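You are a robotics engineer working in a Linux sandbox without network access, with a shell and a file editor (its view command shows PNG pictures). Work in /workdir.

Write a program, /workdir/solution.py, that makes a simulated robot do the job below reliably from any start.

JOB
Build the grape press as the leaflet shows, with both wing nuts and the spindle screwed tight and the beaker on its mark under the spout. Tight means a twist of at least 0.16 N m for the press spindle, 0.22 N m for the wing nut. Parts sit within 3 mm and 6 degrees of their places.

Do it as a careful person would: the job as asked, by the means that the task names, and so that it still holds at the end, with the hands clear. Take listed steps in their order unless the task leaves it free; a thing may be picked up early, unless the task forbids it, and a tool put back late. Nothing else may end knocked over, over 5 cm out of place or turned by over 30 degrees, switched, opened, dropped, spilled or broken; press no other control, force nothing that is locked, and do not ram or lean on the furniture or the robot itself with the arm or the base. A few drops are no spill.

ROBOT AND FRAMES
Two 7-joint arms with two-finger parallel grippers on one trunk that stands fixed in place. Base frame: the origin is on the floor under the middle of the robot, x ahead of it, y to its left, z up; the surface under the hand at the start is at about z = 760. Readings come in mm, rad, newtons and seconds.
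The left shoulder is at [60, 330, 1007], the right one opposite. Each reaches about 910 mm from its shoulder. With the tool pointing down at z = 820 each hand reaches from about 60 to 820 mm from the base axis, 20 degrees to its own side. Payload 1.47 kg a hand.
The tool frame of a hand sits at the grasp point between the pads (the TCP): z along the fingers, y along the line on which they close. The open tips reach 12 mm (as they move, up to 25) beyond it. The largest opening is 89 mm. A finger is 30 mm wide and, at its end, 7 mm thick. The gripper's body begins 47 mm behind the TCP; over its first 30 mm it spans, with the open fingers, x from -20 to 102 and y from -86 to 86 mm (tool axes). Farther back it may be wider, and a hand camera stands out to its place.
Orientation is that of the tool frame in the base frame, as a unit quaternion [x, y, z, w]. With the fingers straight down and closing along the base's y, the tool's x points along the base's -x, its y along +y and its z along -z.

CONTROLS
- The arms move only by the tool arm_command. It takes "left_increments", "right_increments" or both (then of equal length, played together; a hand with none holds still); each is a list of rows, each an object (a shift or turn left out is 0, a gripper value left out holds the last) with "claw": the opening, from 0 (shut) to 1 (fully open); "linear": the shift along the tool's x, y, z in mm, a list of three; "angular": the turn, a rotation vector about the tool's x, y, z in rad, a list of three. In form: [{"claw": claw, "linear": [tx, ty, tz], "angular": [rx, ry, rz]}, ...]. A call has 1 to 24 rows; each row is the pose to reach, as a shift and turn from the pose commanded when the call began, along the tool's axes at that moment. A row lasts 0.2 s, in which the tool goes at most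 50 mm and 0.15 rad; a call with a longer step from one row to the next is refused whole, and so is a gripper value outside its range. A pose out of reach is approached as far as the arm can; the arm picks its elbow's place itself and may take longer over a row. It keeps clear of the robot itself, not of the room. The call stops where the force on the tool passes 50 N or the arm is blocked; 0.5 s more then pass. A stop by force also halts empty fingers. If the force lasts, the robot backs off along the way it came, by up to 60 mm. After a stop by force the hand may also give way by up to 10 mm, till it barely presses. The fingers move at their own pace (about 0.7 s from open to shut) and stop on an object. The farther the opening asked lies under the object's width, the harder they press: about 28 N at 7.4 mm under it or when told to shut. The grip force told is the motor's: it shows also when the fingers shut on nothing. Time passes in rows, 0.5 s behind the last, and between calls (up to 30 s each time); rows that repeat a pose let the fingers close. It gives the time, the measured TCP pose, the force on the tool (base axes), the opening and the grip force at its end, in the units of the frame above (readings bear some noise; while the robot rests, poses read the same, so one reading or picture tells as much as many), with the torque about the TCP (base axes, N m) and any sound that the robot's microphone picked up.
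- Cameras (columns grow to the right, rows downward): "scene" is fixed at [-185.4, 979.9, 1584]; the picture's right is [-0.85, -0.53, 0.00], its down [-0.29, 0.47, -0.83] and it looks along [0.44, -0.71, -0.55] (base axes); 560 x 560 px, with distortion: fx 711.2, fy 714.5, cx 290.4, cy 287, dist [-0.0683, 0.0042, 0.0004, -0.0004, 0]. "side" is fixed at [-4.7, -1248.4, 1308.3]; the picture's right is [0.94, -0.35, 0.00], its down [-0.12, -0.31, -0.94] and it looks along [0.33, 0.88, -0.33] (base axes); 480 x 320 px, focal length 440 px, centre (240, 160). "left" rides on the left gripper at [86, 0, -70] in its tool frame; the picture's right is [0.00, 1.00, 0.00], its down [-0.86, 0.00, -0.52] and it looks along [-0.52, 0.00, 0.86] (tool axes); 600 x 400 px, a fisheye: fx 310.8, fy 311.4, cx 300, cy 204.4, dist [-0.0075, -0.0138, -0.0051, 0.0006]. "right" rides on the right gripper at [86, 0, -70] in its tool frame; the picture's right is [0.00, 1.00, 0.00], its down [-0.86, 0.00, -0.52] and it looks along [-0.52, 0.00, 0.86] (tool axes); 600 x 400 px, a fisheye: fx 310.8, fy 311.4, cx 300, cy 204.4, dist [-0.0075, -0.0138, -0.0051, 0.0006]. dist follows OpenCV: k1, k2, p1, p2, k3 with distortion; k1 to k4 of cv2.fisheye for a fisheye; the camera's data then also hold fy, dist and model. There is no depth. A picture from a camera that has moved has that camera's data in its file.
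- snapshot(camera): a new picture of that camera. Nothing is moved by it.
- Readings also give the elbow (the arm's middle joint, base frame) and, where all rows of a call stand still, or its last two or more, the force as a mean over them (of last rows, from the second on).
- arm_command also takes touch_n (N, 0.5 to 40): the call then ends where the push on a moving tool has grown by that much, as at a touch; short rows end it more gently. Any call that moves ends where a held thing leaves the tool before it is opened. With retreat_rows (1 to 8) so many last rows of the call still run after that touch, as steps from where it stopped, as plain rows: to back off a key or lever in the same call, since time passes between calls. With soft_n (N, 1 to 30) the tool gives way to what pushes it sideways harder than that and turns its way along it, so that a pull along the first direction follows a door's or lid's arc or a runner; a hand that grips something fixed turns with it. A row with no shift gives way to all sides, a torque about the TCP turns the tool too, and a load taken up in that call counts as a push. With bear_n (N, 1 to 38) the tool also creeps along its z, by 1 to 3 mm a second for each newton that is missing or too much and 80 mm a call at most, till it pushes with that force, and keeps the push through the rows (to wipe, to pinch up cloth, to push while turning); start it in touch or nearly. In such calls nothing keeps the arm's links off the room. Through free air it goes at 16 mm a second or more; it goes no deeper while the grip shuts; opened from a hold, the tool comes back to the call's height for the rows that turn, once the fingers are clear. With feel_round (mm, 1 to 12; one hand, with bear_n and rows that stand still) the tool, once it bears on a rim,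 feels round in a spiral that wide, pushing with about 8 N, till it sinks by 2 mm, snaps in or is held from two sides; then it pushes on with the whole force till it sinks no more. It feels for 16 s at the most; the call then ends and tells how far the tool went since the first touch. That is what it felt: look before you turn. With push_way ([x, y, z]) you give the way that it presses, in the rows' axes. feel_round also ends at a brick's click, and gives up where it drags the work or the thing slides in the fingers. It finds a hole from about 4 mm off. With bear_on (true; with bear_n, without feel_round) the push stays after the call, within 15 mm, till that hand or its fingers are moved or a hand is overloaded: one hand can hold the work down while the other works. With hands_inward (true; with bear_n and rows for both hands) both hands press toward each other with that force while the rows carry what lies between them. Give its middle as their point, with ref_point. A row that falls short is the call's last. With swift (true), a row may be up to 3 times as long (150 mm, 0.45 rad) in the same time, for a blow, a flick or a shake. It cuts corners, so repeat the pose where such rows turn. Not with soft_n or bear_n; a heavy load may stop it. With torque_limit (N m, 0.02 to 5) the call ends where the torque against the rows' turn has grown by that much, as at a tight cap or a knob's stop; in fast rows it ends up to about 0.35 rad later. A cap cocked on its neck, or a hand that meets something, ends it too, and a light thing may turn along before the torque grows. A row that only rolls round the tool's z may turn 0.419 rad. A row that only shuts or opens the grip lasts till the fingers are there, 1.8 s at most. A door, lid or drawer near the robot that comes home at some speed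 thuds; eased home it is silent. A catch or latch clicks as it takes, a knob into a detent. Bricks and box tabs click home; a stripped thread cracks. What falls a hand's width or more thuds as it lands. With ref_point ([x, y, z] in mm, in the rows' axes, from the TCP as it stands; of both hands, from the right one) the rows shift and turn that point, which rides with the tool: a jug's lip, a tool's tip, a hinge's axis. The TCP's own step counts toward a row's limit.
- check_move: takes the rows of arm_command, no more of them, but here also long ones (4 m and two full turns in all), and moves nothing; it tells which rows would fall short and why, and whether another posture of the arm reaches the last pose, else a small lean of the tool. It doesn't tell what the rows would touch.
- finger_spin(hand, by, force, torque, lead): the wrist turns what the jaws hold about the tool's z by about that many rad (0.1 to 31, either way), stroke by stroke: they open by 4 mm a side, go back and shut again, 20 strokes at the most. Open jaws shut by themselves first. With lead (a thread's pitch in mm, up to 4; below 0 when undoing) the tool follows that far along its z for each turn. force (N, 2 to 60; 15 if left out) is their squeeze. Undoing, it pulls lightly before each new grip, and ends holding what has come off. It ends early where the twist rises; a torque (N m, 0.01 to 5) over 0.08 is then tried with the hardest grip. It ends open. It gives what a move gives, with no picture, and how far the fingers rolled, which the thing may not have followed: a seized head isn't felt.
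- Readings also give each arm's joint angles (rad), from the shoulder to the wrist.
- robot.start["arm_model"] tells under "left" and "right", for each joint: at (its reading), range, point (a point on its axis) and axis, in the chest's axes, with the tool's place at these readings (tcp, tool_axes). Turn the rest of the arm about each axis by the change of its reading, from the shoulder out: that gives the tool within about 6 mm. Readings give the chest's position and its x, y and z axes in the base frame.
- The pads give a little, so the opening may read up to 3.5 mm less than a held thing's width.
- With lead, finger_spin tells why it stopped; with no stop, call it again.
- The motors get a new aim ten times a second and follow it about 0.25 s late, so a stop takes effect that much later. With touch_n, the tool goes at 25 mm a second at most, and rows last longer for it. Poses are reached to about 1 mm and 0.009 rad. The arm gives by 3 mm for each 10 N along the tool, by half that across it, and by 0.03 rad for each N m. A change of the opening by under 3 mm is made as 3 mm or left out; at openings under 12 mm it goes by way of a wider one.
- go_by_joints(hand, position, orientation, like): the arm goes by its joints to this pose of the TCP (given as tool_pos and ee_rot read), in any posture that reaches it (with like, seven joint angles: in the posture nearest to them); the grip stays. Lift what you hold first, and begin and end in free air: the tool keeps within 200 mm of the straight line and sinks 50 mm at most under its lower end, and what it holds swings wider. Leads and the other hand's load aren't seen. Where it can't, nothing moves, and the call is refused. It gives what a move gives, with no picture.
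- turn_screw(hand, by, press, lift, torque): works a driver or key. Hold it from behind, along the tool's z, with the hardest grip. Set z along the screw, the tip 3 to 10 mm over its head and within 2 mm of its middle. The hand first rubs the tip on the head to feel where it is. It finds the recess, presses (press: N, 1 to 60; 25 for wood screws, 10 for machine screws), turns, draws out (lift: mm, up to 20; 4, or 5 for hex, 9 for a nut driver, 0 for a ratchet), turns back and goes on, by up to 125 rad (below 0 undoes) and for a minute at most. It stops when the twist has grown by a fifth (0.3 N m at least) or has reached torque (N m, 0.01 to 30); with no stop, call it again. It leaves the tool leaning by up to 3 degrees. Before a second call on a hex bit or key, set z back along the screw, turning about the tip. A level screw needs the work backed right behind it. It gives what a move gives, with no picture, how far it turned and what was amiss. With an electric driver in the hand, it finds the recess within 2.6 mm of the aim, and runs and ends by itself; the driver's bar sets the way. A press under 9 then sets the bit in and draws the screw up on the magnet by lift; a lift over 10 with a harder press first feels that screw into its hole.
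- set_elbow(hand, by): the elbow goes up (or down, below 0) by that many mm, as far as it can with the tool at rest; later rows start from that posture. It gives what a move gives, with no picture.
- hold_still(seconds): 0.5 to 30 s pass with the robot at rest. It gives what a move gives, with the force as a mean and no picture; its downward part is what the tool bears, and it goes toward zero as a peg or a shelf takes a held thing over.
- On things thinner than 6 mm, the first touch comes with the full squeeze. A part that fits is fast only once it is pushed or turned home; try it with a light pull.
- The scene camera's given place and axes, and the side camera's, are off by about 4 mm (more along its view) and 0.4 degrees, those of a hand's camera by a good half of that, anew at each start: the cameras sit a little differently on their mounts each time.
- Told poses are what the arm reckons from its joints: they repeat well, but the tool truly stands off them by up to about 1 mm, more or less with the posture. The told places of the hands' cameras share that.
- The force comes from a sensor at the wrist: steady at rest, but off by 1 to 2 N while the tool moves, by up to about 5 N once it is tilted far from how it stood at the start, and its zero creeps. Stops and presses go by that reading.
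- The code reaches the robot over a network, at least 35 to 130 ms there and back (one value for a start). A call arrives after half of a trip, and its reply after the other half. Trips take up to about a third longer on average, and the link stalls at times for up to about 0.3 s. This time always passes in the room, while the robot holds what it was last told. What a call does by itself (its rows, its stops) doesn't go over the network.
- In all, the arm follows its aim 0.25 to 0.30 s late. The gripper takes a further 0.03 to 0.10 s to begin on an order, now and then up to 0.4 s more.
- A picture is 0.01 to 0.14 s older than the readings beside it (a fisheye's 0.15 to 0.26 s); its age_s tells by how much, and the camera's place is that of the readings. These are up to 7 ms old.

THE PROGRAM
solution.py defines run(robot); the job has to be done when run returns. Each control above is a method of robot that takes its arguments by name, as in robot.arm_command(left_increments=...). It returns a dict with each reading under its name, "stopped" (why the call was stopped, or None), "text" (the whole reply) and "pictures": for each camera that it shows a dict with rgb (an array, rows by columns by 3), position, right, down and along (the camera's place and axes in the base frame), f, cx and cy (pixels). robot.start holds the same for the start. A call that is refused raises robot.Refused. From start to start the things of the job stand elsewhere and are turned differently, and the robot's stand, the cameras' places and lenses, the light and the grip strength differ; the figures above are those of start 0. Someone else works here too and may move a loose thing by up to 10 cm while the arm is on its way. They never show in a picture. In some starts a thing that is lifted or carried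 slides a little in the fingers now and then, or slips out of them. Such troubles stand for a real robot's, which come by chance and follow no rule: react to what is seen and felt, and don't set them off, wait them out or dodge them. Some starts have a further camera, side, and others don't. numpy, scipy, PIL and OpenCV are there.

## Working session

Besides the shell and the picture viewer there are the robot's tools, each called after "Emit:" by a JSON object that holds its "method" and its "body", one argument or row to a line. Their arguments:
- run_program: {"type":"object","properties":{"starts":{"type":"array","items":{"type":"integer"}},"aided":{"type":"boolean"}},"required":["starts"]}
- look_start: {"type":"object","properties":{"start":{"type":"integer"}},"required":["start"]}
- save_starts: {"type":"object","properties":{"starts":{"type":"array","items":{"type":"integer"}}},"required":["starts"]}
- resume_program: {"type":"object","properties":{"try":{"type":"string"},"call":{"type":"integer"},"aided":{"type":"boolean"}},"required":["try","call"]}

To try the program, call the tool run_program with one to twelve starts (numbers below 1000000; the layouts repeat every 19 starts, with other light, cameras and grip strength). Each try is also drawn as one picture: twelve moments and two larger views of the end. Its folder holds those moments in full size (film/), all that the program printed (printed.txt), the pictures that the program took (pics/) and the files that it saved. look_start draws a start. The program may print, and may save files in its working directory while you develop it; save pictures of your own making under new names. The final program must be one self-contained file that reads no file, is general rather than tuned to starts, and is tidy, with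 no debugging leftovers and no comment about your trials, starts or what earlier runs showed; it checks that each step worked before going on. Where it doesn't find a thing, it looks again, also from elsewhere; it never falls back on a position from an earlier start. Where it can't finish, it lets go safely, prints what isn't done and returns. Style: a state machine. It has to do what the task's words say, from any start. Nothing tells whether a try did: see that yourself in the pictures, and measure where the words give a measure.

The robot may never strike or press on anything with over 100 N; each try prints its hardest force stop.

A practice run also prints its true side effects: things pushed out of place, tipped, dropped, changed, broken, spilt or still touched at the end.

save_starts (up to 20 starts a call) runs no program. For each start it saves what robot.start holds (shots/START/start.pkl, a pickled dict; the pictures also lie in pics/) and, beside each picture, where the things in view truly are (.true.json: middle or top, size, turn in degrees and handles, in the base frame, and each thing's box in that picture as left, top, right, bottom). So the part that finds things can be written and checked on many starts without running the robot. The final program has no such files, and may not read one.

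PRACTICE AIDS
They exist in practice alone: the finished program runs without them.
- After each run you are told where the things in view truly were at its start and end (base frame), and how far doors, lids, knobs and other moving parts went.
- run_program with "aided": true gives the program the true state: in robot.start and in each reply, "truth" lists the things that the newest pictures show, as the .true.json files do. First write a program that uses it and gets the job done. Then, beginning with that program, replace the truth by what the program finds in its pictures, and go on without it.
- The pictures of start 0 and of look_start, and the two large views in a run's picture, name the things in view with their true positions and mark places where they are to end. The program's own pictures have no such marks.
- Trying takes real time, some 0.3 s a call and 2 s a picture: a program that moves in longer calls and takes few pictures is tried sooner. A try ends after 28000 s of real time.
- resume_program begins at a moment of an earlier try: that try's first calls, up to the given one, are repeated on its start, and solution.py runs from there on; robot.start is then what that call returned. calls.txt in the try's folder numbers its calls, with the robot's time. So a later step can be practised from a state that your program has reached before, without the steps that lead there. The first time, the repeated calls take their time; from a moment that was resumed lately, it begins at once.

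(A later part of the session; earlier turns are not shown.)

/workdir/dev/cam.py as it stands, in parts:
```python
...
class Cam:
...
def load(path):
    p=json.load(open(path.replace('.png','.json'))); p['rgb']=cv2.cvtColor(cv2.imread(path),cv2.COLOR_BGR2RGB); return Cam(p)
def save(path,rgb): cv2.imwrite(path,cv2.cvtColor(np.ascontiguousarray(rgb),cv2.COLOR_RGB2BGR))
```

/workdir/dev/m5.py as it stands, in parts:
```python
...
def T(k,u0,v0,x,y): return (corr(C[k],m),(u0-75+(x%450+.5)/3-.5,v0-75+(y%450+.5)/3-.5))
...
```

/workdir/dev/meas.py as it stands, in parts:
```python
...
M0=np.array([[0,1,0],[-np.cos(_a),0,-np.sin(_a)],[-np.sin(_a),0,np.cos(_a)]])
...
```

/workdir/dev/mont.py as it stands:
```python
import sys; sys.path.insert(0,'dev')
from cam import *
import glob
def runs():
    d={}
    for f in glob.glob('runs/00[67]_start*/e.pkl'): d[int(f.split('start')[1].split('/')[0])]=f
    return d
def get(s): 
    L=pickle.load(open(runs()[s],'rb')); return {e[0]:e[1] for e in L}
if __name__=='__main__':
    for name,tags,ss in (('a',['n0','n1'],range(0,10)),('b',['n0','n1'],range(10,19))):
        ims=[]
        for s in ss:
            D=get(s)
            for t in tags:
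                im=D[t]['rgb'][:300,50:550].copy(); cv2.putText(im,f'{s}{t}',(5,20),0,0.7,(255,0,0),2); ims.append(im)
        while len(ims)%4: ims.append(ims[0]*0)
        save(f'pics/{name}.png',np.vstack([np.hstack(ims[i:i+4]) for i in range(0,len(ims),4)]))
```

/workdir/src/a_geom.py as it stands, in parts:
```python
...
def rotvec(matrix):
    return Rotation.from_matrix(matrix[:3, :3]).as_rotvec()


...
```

View /workdir/pics/c.png

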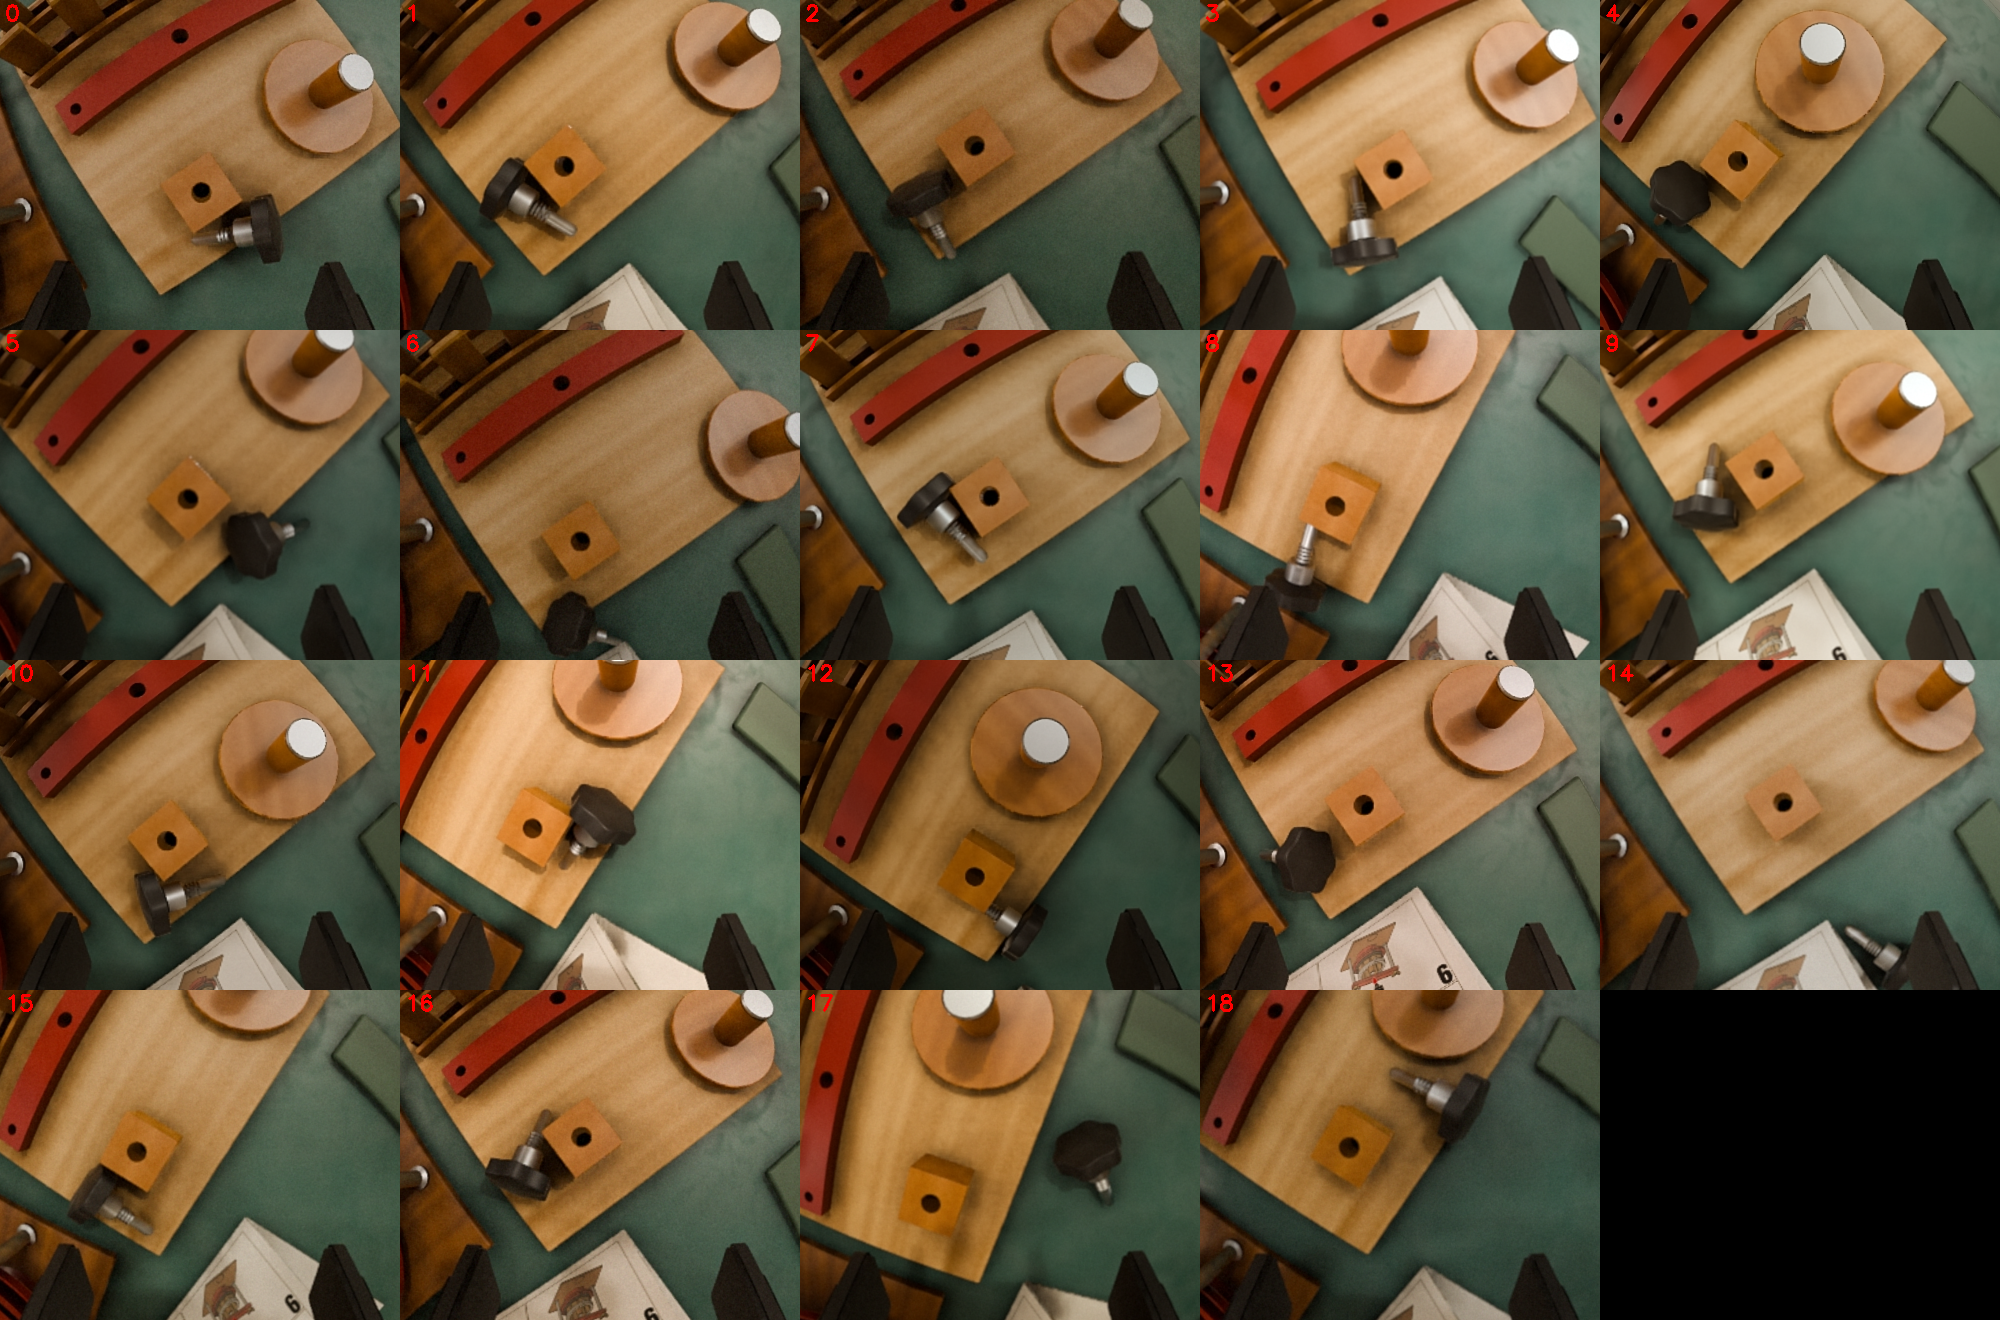

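```bash
cd /workdir; cat > /tmp/m.py <<'E'
import pickle,json,numpy as np
S=pickle.load(open('shots/0/start.pkl','rb'))
print([k for k in S]); print(S['arm_model']['right']); print(S['arm_model']['left'])
import sys; sys.path.insert(0,'dev')
from mont import *
for s in range(19):
    tr=get(s)['truth']; S=pickle.load(open(f'shots/{s}/start.pkl','rb'))
    d={t['name']:t for t in tr}
    st=np.array([t['centre'] for t in tr if t['name']=='oak stave'])
    print(s,d['grape press base']['centre'],'stv',st.min(0)[:2],st.max(0)[:2],len(st),'L',np.round(S['left_tool_pos']),'R',np.round(S['right_tool_pos']),list(S['pictures']))
print(d['grape press base'])
E
python3 /tmp/m.py; cat tool_list.py | head -30
```

```text
['stopped', 'text', 'time', 'left_tool_pos', 'left_ee_rot', 'left_force', 'left_moment', 'left_finger_gap', 'left_finger_force', 'left_joint angles', 'left_elbow', 'right_tool_pos', 'right_ee_rot', 'right_force', 'right_moment', 'right_finger_gap', 'right_finger_force', 'right_joint angles', 'right_elbow', 'chest position', 'chest axes', 'pictures', 'arm_model']
{'at': [0.6175, 0.19356, 0.10367, 1.40342, -0.02269, 1.54374, -2.42077], 'range': [[-3.05433, 3.05433], [-2.02458, 2.05949], [-3.05433, 3.05433], [-0.05236, 3.15905], [-3.05433, 3.05433], [-1.65806, 3.10669], [-3.05433, 3.05433]], 'point': [[60.0, -330.0, 0.0], [60.0, -330.0, 0.0], [106.0, -297.4, 287.5], [144.6, -263.3, 277.5], [404.6, -37.4, 346.3], [404.6, -37.4, 346.3], [462.0, 12.6, 249.4]], 'axis': [[0.0, 0.0, 1.0], [-0.579, 0.8153, 0.0], [0.1569, 0.1114, 0.9813], [-0.6587, 0.7522, 0.0199], [0.7517, 0.659, -0.0253], [-0.6592, 0.7519, -0.0027], [0.0032, -0.0008, -1.0]], 'slides': [False, False, False, False, False, False, False], 'tcp': [462.5, 12.5, 99.6], 'tool_axes': [[-1.0, 0.0009, -0.0032], [0.0009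, 1.0, -0.0008], [0.0032, -0.0008, -1.0]]}
{'at': [-0.61575, -0.47019, 0.31329, 2.12302, 0.1412, 1.46992, 2.7927], 'range': [[-3.05433, 3.05433], [-2.02458, 2.05949], [-3.05433, 3.05433], [-0.05236, 3.15905], [-3.05433, 3.05433], [-1.65806, 3.10669], [-3.05433, 3.05433]], 'point': [[60.0, 330.0, 0.0], [60.0, 330.0, 0.0], [-48.4, 253.3, 261.2], [-2.7, 265.8, 283.8], [328.5, 374.8, 325.7], [328.5, 374.8, 325.7], [400.0, 400.7, 228.7]], 'axis': [[0.0, 0.0, -1.0], [-0.5776, 0.8163, 0.0], [0.3699, 0.2617, -0.8914], [-0.3253, 0.9352, 0.1396], [-0.935, -0.3402, 0.1006], [-0.342, 0.9397, -0.0005], [-0.0002, 0.0004, 1.0]], 'slides': [False, False, False, False, False, False, False], 'tcp': [400.0, 400.7, 78.9], 'tool_axes': [[-1.0, -0.0001, -0.0002], [-0.0001, 1.0, -0.0004], [0.0002, -0.0004, -1.0]]}
0 [384.0, -22.0, 862.0] stv [278. 166.] [333. 374.] 10 L [ 400.  401. 1086.] R [ 462.   12. 1107.] ['scene', 'right', 'left', 'side']
1 [466.0, -128.0, 862.0] stv [330.  52.] [389. 261.] 10 L [ 426.  181. 1051.] R [ 432. -168. 1050.] ['scene', 'right', 'left', 'side']
2 [416.0, -73.0, 862.0] stv [278. 116.] [333. 324.] 10 L [ 328.  215. 1129.] R [ 389.  -47. 1080.] ['scene', 'right', 'left', 'side']
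3 [400.0, -132.0, 862.0] stv [278.  66.] [341. 276.] 10 L [ 412.  210. 1086.] R [ 367. -136. 1108.] ['scene', 'right', 'left', 'side']
4 [473.0, -171.0, 862.0] stv [325.  11.] [382. 219.] 10 L [ 412.  210. 1025.] R [ 446. -203. 1069.] ['scene', 'right', 'left', 'side']
5 [489.0, -132.0, 862.0] stv [372.  78.] [437. 289.] 10 L [ 391.  248. 1104.] R [ 382.  -84. 1070.] ['scene', 'right', 'left', 'side']
6 [485.0, -52.0, 862.0] stv [378. 116.] [433. 324.] 10 L [ 381.  264. 1078.] R [ 484.  -87. 1119.] ['scene', 'right', 'left', 'side']
7 [450.0, -28.0, 862.0] stv [328. 166.] [383. 374.] 10 L [ 462.  438. 1024.] R [ 458.  -63. 1024.] ['scene', 'right', 'left', 'side']
8 [513.0, -178.0, 862.0] stv [378.  16.] [433. 224.] 10 L [ 357.  160. 1124.] R [ 427. -177. 1024.] ['scene', 'right', 'left', 'side']
9 [423.0, -70.0, 862.0] stv [273. 118.] [328. 326.] 10 L [ 346.  308. 1108.] R [ 390.  -26. 1048.] ['scene', 'right', 'left', 'side']
10 [446.0, -164.0, 862.0] stv [327.  15.] [383. 223.] 10 L [ 414.  207. 1037.] R [ 420. -194. 1040.] ['scene', 'right', 'left', 'side']
11 [523.0, -120.0, 862.0] stv [378.  66.] [433. 274.] 10 L [ 410.  215. 1075.] R [ 382.  -85. 1098.] ['scene', 'right', 'left', 'side']
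12 [480.0, -205.0, 862.0] stv [378. -34.] [433. 174.] 10 L [ 364.  144. 1128.] R [ 495. -298. 1022.] ['scene', 'right', 'left', 'side']
13 [423.0, -120.0, 862.0] stv [278.  66.] [333. 274.] 10 L [ 454.  299. 1026.] R [ 385.  -71. 1059.] ['scene', 'right', 'left', 'side']
14 [416.0, -80.0, 862.0] stv [278. 116.] [333. 324.] 10 L [ 408.  281. 1128.] R [ 459.  -56. 1028.] ['scene', 'right', 'left', 'side']
15 [523.0, -123.0, 862.0] stv [378.  66.] [433. 274.] 10 L [ 402.  229. 1060.] R [ 374. -115. 1087.] ['scene', 'right', 'left', 'side']
16 [418.0, -24.0, 862.0] stv [274. 158.] [337. 368.] 10 L [ 428.  478. 1076.] R [ 463.   16. 1058.] ['scene', 'right', 'left', 'side']
17 [562.0, -112.0, 862.0] stv [428.  66.] [483. 274.] 10 L [ 344.  186. 1105.] R [ 380.  -93. 1089.] ['scene', 'right', 'left', 'side']
18 [460.0, -238.0, 862.0] stv [324. -35.] [380. 173.] 10 L [ 362.  149. 1082.] R [ 392. -246. 1085.] ['scene', 'right', 'left', 'side']
{'name': 'grape press base', 'centre': [460.0, -238.0, 862.0], 'size': [236.0, 240.0, 204.0], 'yaw': -91.0, 'tilt': 0, 'foot_top_z': [760.0, 964.0]}
import json,glob,pickle
for s in range(19):
    d={}
    for f in glob.glob(f'shots/{s}/pics/*.true.json'):
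        for t in json.load(open(f))['things']:
            d[(t['name'],tuple(t['centre']))]=t
    st=pickle.load(open(f'shots/{s}/start.pkl','rb'))
    print('---',s, st['left_tool_pos'], st['right_tool_pos'], st['chest position'] if 'chest position' in st else None)
    sv=[k[1][:2] for k in d if k[0]=='oak stave']
    print('  staves',len(sv),sorted(sv), set(t['yaw'] for k,t in d.items() if k[0]=='oak stave'))
    for k,t in sorted(d.items()):
        if k[0]!='oak stave': print('  ',t['name'],t['centre'],t['size'],t['yaw'],t['foot_top_z'], {a:b for a,b in t.items() if a not in('name','centre','size','yaw','tilt','foot_top_z','box')})
print(st.keys())
for k,v in st.items():
    if k!='pictures': print(k,v)
print({k:{a:(b if a!='rgb' else b.shape) for a,b in v.items()} for k,v in st['pictures'].items()})
```

```bash
cd /workdir; cat > /tmp/m.py <<'E'
exec(open('dev/meas.py').read())
import mont
for s in (1,2,7):
    L=pickle.load(open(mont.runs()[s],'rb'))
    print(s)
    for e in L[2:-1]:
        tag,p,tp,tR,gap=e; c=Cam(p)
        print(' ',tag,tR.T@(c.p-tp)-[86,0,-70],np.degrees(rotvec(tR.T@c.M.T@M0)).round(2), p.get('age_s'))
print({k:v for k,v in p.items() if k!='rgb'})
E
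python3 /tmp/m.py; cat dev/m5.py | head -60
```

```text
1
  p0 [ 1.01  0.29 -0.33] [-0.05  0.04  0.02] 0.214
  p1 [ 0.18 -1.48 -0.38] [-0.   -0.01  0.09] 0.231
  p2 [-1.18 -0.52 -1.25] [-0.02  0.03  0.05] 0.205
  r0 [-1.07 -0.41 -1.35] [-0.01 -0.03  0.03] 0.223
  r1 [ 0.16 -1.13 -0.75] [0.03 0.05 0.18] 0.23
  n0 [ 0.36 -0.98 -0.85] [0.06 0.04 0.16] 0.229
  n1 [ 0.09 -1.41 -0.6 ] [-0.07  0.03  0.16] 0.208
  n2 [-1.27 -0.37 -0.48] [ 0.08 -0.01  0.12] 0.215
  n3 [-0.94  1.15 -0.69] [-0.02 -0.    0.06] 0.232
  l0 [ 0.21  0.82 -0.07] [ 0.07 -0.06  0.16] 0.176
  l1 [-1.12  0.69 -0.43] [ 0.06 -0.02  0.05] 0.183
  s0 [-1.16  0.53  0.16] [-0.01  0.01  0.17] 0.181
  s1 [-0.61 -0.27 -1.08] [ 0.   -0.09 -0.  ] 0.165
2
  p0 [-1.13 -0.89 -1.23] [ 0.11 -0.06  0.01] 0.192
  p1 [-1.42  0.8  -0.87] [ 0.12 -0.12 -0.08] 0.191
  p2 [0.54 1.   0.04] [-0.11 -0.11 -0.08] 0.18
  r0 [ 0.29  0.5  -0.48] [-0.21 -0.03 -0.02] 0.18
  r1 [-1.45  0.91 -0.77] [ 0.18 -0.17 -0.01] 0.169
  n0 [-1.2   0.57 -0.83] [-0.04 -0.14 -0.03] 0.174
  n1 [-1.1   0.77 -0.8 ] [ 0.01 -0.16 -0.05] 0.193
  n2 [ 0.67  1.11 -0.25] [-0.1  -0.13 -0.  ] 0.192
  n3 [ 0.49 -0.75 -0.67] [-0.07  0.16 -0.07] 0.181
  l0 [-0.12 -0.98 -0.23] [-0.11 -0.13 -0.09] 0.206
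  l1 [ 0.71  0.08 -0.37] [ 0.08 -0.07 -0.01] 0.205
  s0 [ 0.97 -0.52 -0.47] [ 0.03 -0.13  0.  ] 0.219
  s1 [ 0.29  1.34 -0.5 ] [0.08 0.01 0.08] 0.219
7
  p0 [-1.41 -0.06 -0.93] [ 0.05 -0.06 -0.02] 0.256
  p1 [-0.18  0.96 -0.56] [-0.03 -0.15 -0.12] 0.243
  p2 [ 1.08 -0.2  -0.21] [-0.05 -0.04 -0.09] 0.254
  r0 [ 1.02 -0.16 -0.14] [-0.2  -0.01  0.02] 0.246
  r1 [-0.56  1.31 -0.64] [ 0.03 -0.14  0.06] 0.234
  n0 [-0.12  1.35 -0.54] [ 0.07 -0.13  0.  ] 0.247
  n1 [-0.21  1.55 -0.77] [ 0.08 -0.08  0.  ] 0.258
  n2 [ 1.13 -0.39 -0.4 ] [-0.14 -0.05 -0.07] 0.236
  n3 [-0.41 -1.25 -0.53] [ 0.04  0.11 -0.07] 0.233
  l0 [-1.07 -0.53 -1.02] [-0.13 -0.   -0.04] 0.208
  l1 [ 0.23 -0.67 -0.43] [ 0.08 -0.08  0.  ] 0.196
  s0 [ 0.27 -1.06 -0.25] [ 0.05 -0.11 -0.01] 0.208
  s1 [ 0.59  0.04 -0.1 ] [ 0.02 -0.01  0.12] 0.224
{'position': array([ 559.8,  216. , 1018.3]), 'right': array([0.56, 0.83, 0.  ]), 'down': array([ 0.82, -0.56,  0.1 ]), 'along': array([ 0.08, -0.05, -1.  ]), 'f': 310.8, 'cx': 300.0, 'cy': 204.4, 'fy': 311.4, 'dist': array([-0.01, -0.01, -0.01,  0.  ]), 'model': 'fisheye', 'age_s': 0.224}
exec(open('dev/meas.py').read())
o=pickle.load(open('runs/004_start0/e.pkl','rb'))
C={x[0]:Cam(x[1]) for x in o}
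m=np.array([-0.55,-0.19,-2.29,0.0,-0.05,0.3])
from cam import tri
def T(k,u0,v0,x,y): return (corr(C[k],m),(u0-75+(x%450+.5)/3-.5,v0-75+(y%450+.5)/3-.5))
a=lambda x,y:T('n0',315,140,x,y); b=lambda x,y:T('n1',322,170,x,y); c=lambda x,y:T('n2',350,190,x,y); d=lambda x,y:T('n3',243,175,x,y)
pts=[tri(z) for z in ([a(104,166),b(502,135),c(1041,90),d(1494,320)],[a(153,153),b(570,121),c(1106,113)],[a(113,232),b(520,232),c(1004,182),d(1601,357)],[a(345,161),b(841,137),c(1295,244),d(1470,83)],[a(298,152),b(776,119),c(1255,208),d(1463,149)],[a(338,226),b(819,228),c(1237,306),d(1566,97)])]
for X,r in pts: print(X,r)
P=np.array([x for x,r in pts]); ex=unit(P[3]+P[4]+P[5]-P[0]-P[1]-P[2]); n=unit(np.cross(ex,(P[1]+P[4]-P[2]-P[5]))); ez=np.cross(n,ex); mid=P.mean(0)
print([(round((q-mid)@ex,1),round((q-mid)@ez,1)) for q in P],ez)
def nutshape(p):
    s=Shape(1.5)
    s.wall(p['r0'],0,p['h'],p['r1']).rim(p['r0'],0,-1).rim(p['r1'],p['h']).rim(p['rh'],p['h'],1,0).rim(p['rh'],0,-1,0).fill(drum(p['r0'],0,p['h'],p['r1']))
    w=[(p['r0']-1,p['z1']),(p['x2'],p['z2']),(p['x3'],p['z3']),(p['x4'],p['z4']),(p['r1']-1,p['z5'])]
    for k in (0,1): s.prism(w,-p['t'],p['t'],turn(EZ*k*math.pi)@turn(EX*math.pi/2))
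    return s
T0=frame(mid-ez*17.5-unit(n*np.sign(n[2]))*1.5,ez,ex)
def nut(p): return Shape().join(nutshape(p),T0@pose((p['x'],p['y'],p['z']),rot(np.array([p['a'],p['b'],p['c']])/20)))
p=dict(x=0,y=0,z=0,a=0,b=0,c=0,r0=8.5,r1=8,h=14,rh=4,z1=2,x2=18,z2=9,x3=20,z3=20,x4=12,z4=23,z5=13,t=1.5)
cams=[C[k] for k in('n0','n1','n2','n3')]
p,m1=mfit(nut,p,list('xyzabc'),cams,mount=m,reaches=(6,5,4,3))
p,m1=mfit(nut,p,[k for k in p],cams,mount=m,fitm=True,reaches=(4,3,3,2,2,1.5))
show(nut(p),cams,m1,size=450,cols=4); A=cv2.imread('pics/a.png')
# left camera
def yoke(p):
    s=Shape(3).box(-114,114,-15,15,0,18)
    for x,r in ((-100,p['r']),(0,p['rm']),(100,p['r'])): s.rim(r,18,1,0,(x,0,0))
    s=Shape().join(s,flat(p['x'],p['y'],770,math.radians(p['a'])))
    q=Shape(3).cylinder(p['pr'],0,p['ph']).cylinder(p['sr'],p['ph'],76)
    s.join(q,flat(p['px'],p['py'],770))
    s.join(Shape(3).box(-p['bw'],p['bw'],-p['bw'],p['bw'],0,p['bh']).rim(p['br'],p['bh'],1,0),flat(p['bx'],p['by'],770))
    for i in range(2):
        for j in range(5): s.join(Shape(3).box(-4.5,4.5,-14,14,20,76,foot=False),flat(p['sx']+55*i,p['sy']+52*j,770))
    s.box(p['x0'],p['x1'],p['y0'],p['y1'],760,770,foot=False)
    return s
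p=dict(x=394,y=269,a=90,r=4.5,rm=6,pr=49,ph=10,sr=11,px=494,py=339,bx=504,by=213,bw=18,bh=42,br=6,sx=279,sy=165,x0=246,x1=566,y0=140,y1=400)
cams=[C[k] for k in('s0','s1','s2','s3','s4','s5')]
p,ml=mfit(yoke,p,['x','y','px','py','bx','by','sx','sy','x0','x1','y0','y1'],cams,fitm=True,reaches=(9,6,5,4,3))
p,ml=mfit(yoke,p,list(p),cams,mount=ml,fitm=True,reaches=(4,3,3,2,2,1.5))
show(yoke(p),[cams[i] for i in(0,3,5)],ml,size=600,cols=3); B=cv2.imread('pics/a.png')
def spshape(p):
    s=Shape(1.5)
    s.cylinder(p['rp'],p['zt'],p['z1']).cylinder(p['rt'],p['z1'],p['z2']).cylinder(p['rc'],p['z2'],0)
    a=np.arange(48)*math.pi/24; r=p['rk']+p['lk']*np.cos(6*a)
    c=np.column_stack([r*np.cos(a),r*np.sin(a),a*0]); t=np.roll(c,-1,0)-np.roll(c,1,0); nn=np.cross(t,EZ)
    s.add(c,t,-EZ,nn).add(c+EZ*p['hk'],t,EZ,nn).fill(drum(p['rk']-2,0,p['hk']))
    for k in range(1,6): s.add(c+EZ*p['hk']*k/6,EZ,np.roll(unit(nn),1,0)+unit(nn),np.roll(unit(nn),-1,0)+unit(nn),True)
    return s
tip=corr(C['s0'],ml).onz(np.array([260+17,150+46.]),775); kn=corr(C['s0'],ml).onz(np.array([260+87,150+80.]),790)
T0=frame(kn,kn-tip,EZ); print(tip,kn)
def sp(p): return Shape().join(spshape(p),T0@pose((p['x'],p['y'],p['z']),rot(np.array([p['a'],p['b'],p['c']])/20)))
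p=dict(x=0,y=0,z=0,a=0,b=0,c=10,rp=4.7,zt=-48,z1=-28,rt=6,z2=-16,rc=10,rk=24,lk=1.5,hk=14)
cams=[C[k] for k in('s0','s1','s2','s5')]
occ=[block(486,522,195,231,770,812)]
p,_=mfit(sp,p,list('xyzabc'),cams,mount=ml,reaches=(12,9,9,6,5,4,3),occ=occ)
p,_=mfit(sp,p,list(p),cams,mount=ml,reaches=(4,3,3,2,2,1.5),occ=occ)
print(T0@pose((p['x'],p['y'],p['z']),rot(np.array([p['a'],p['b'],p['c']])/20)))
show(sp(p),cams,ml,size=450,cols=4)
cv2.imwrite('pics/a.png',np.vstack([A,B,cv2.imread('pics/a.png')]))
```

```bash
cd /workdir; cat dev/m3.py | head -40; cat > /tmp/m.py <<'E'
import sys; sys.path.insert(0,'dev')
from cam import *
o=pickle.load(open('runs/004_start0/e.pkl','rb'))
C={x[0]:x[1] for x in o}; print(list(C))
ims=[(255*(C[k]['rgb']/255.)**0.75).astype(np.uint8) for k in ('p0','p1','p2','p3','p4','p5')]
save('pics/a.png',np.vstack([np.hstack(ims[:3]),np.hstack(ims[3:])]))
E
python3 /tmp/m.py
```

```text
exec(open('dev/meas.py').read())
o=pickle.load(open('runs/004_start0/e.pkl','rb'))
C={x[0]:Cam(x[1]) for x in o}
def press(p):
    s=Shape(4)
    for k in range(10):
        s.join(Shape(4).outline([(p['si'],-p['sw'],p['pz']),(p['so'],-p['sw'],p['pz']),(p['so'],p['sw'],p['pz']),(p['si'],p['sw'],p['pz'])]),turn(EZ*k*math.pi/5))
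    s.rim(p['pr'],p['pz']); s.rim(p['ro'],p['rz']); s.rim(p['ri'],p['rz'],1,-1)
    s.fill(drum(84,812,822,n=32))
    s.rim(p['m1'],p['bz'],1,0,(p['mx'],0,0)); s.rim(p['m2'],p['bz'],1,0,(p['mx'],0,0))
    s.box(p['b0'],p['b1'],-118,118,760,p['bz'],foot=False)
    for y in (-1,1):
        s.cylinder(p['r1'],780,p['sh'],(0,y*p['ry'],0),(0,1)); s.cylinder(p['r2'],p['sh'],p['top'],(0,y*p['ry'],0),(0,1))
    s.line((p['sx'],-p['sy'],p['sz']),(-90,-p['sy'],p['sz'])); s.line((p['sx'],p['sy'],p['sz']),(-90,p['sy'],p['sz']))
    return Shape().join(s,flat(p['x'],p['y'],0,math.radians(p['a'])))
p=dict(x=411.3,y=-23.7,a=-7,si=49.5,so=60.5,sw=14.7,pz=834,pr=70,ro=87,ri=83,rz=828,m1=24,m2=26,bz=770,mx=-118,b0=-148,b1=92,r1=7,r2=4.5,sh=932,top=962,ry=100,sx=-107,sy=9,sz=822)
cams=[C[k] for k in('p0','p1','p2','p3','p4','r1','r0')]
p,m=mfit(press,p,['x','y','a','pz'],cams,fitm=True,reaches=(5,4,3))
p,m=mfit(press,p,list(p),cams,mount=m,fitm=True,reaches=(4,3,2,2,1.5))
show(press(p),cams[:4],m,size=900,cols=2)
['leaf0.37_0.75', 'leaf0.62_0.75', 'leaf0.87_0.75', 'leaf0.87_0.46', 'leaf0.62_0.46', 'leaf0.37_0.46', 'leaf0.13_0.46', 'leaf0.87_0.2', 'leaf0.66_0.2', 'p0', 'p1', 'p2', 'p3', 'p4', 'p5', 'r0', 'r1', 'r2', 'r3', 'n0', 'n1', 'n2', 'n3', 's0', 's1', 's2', 's3', 's4', 's5']
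```

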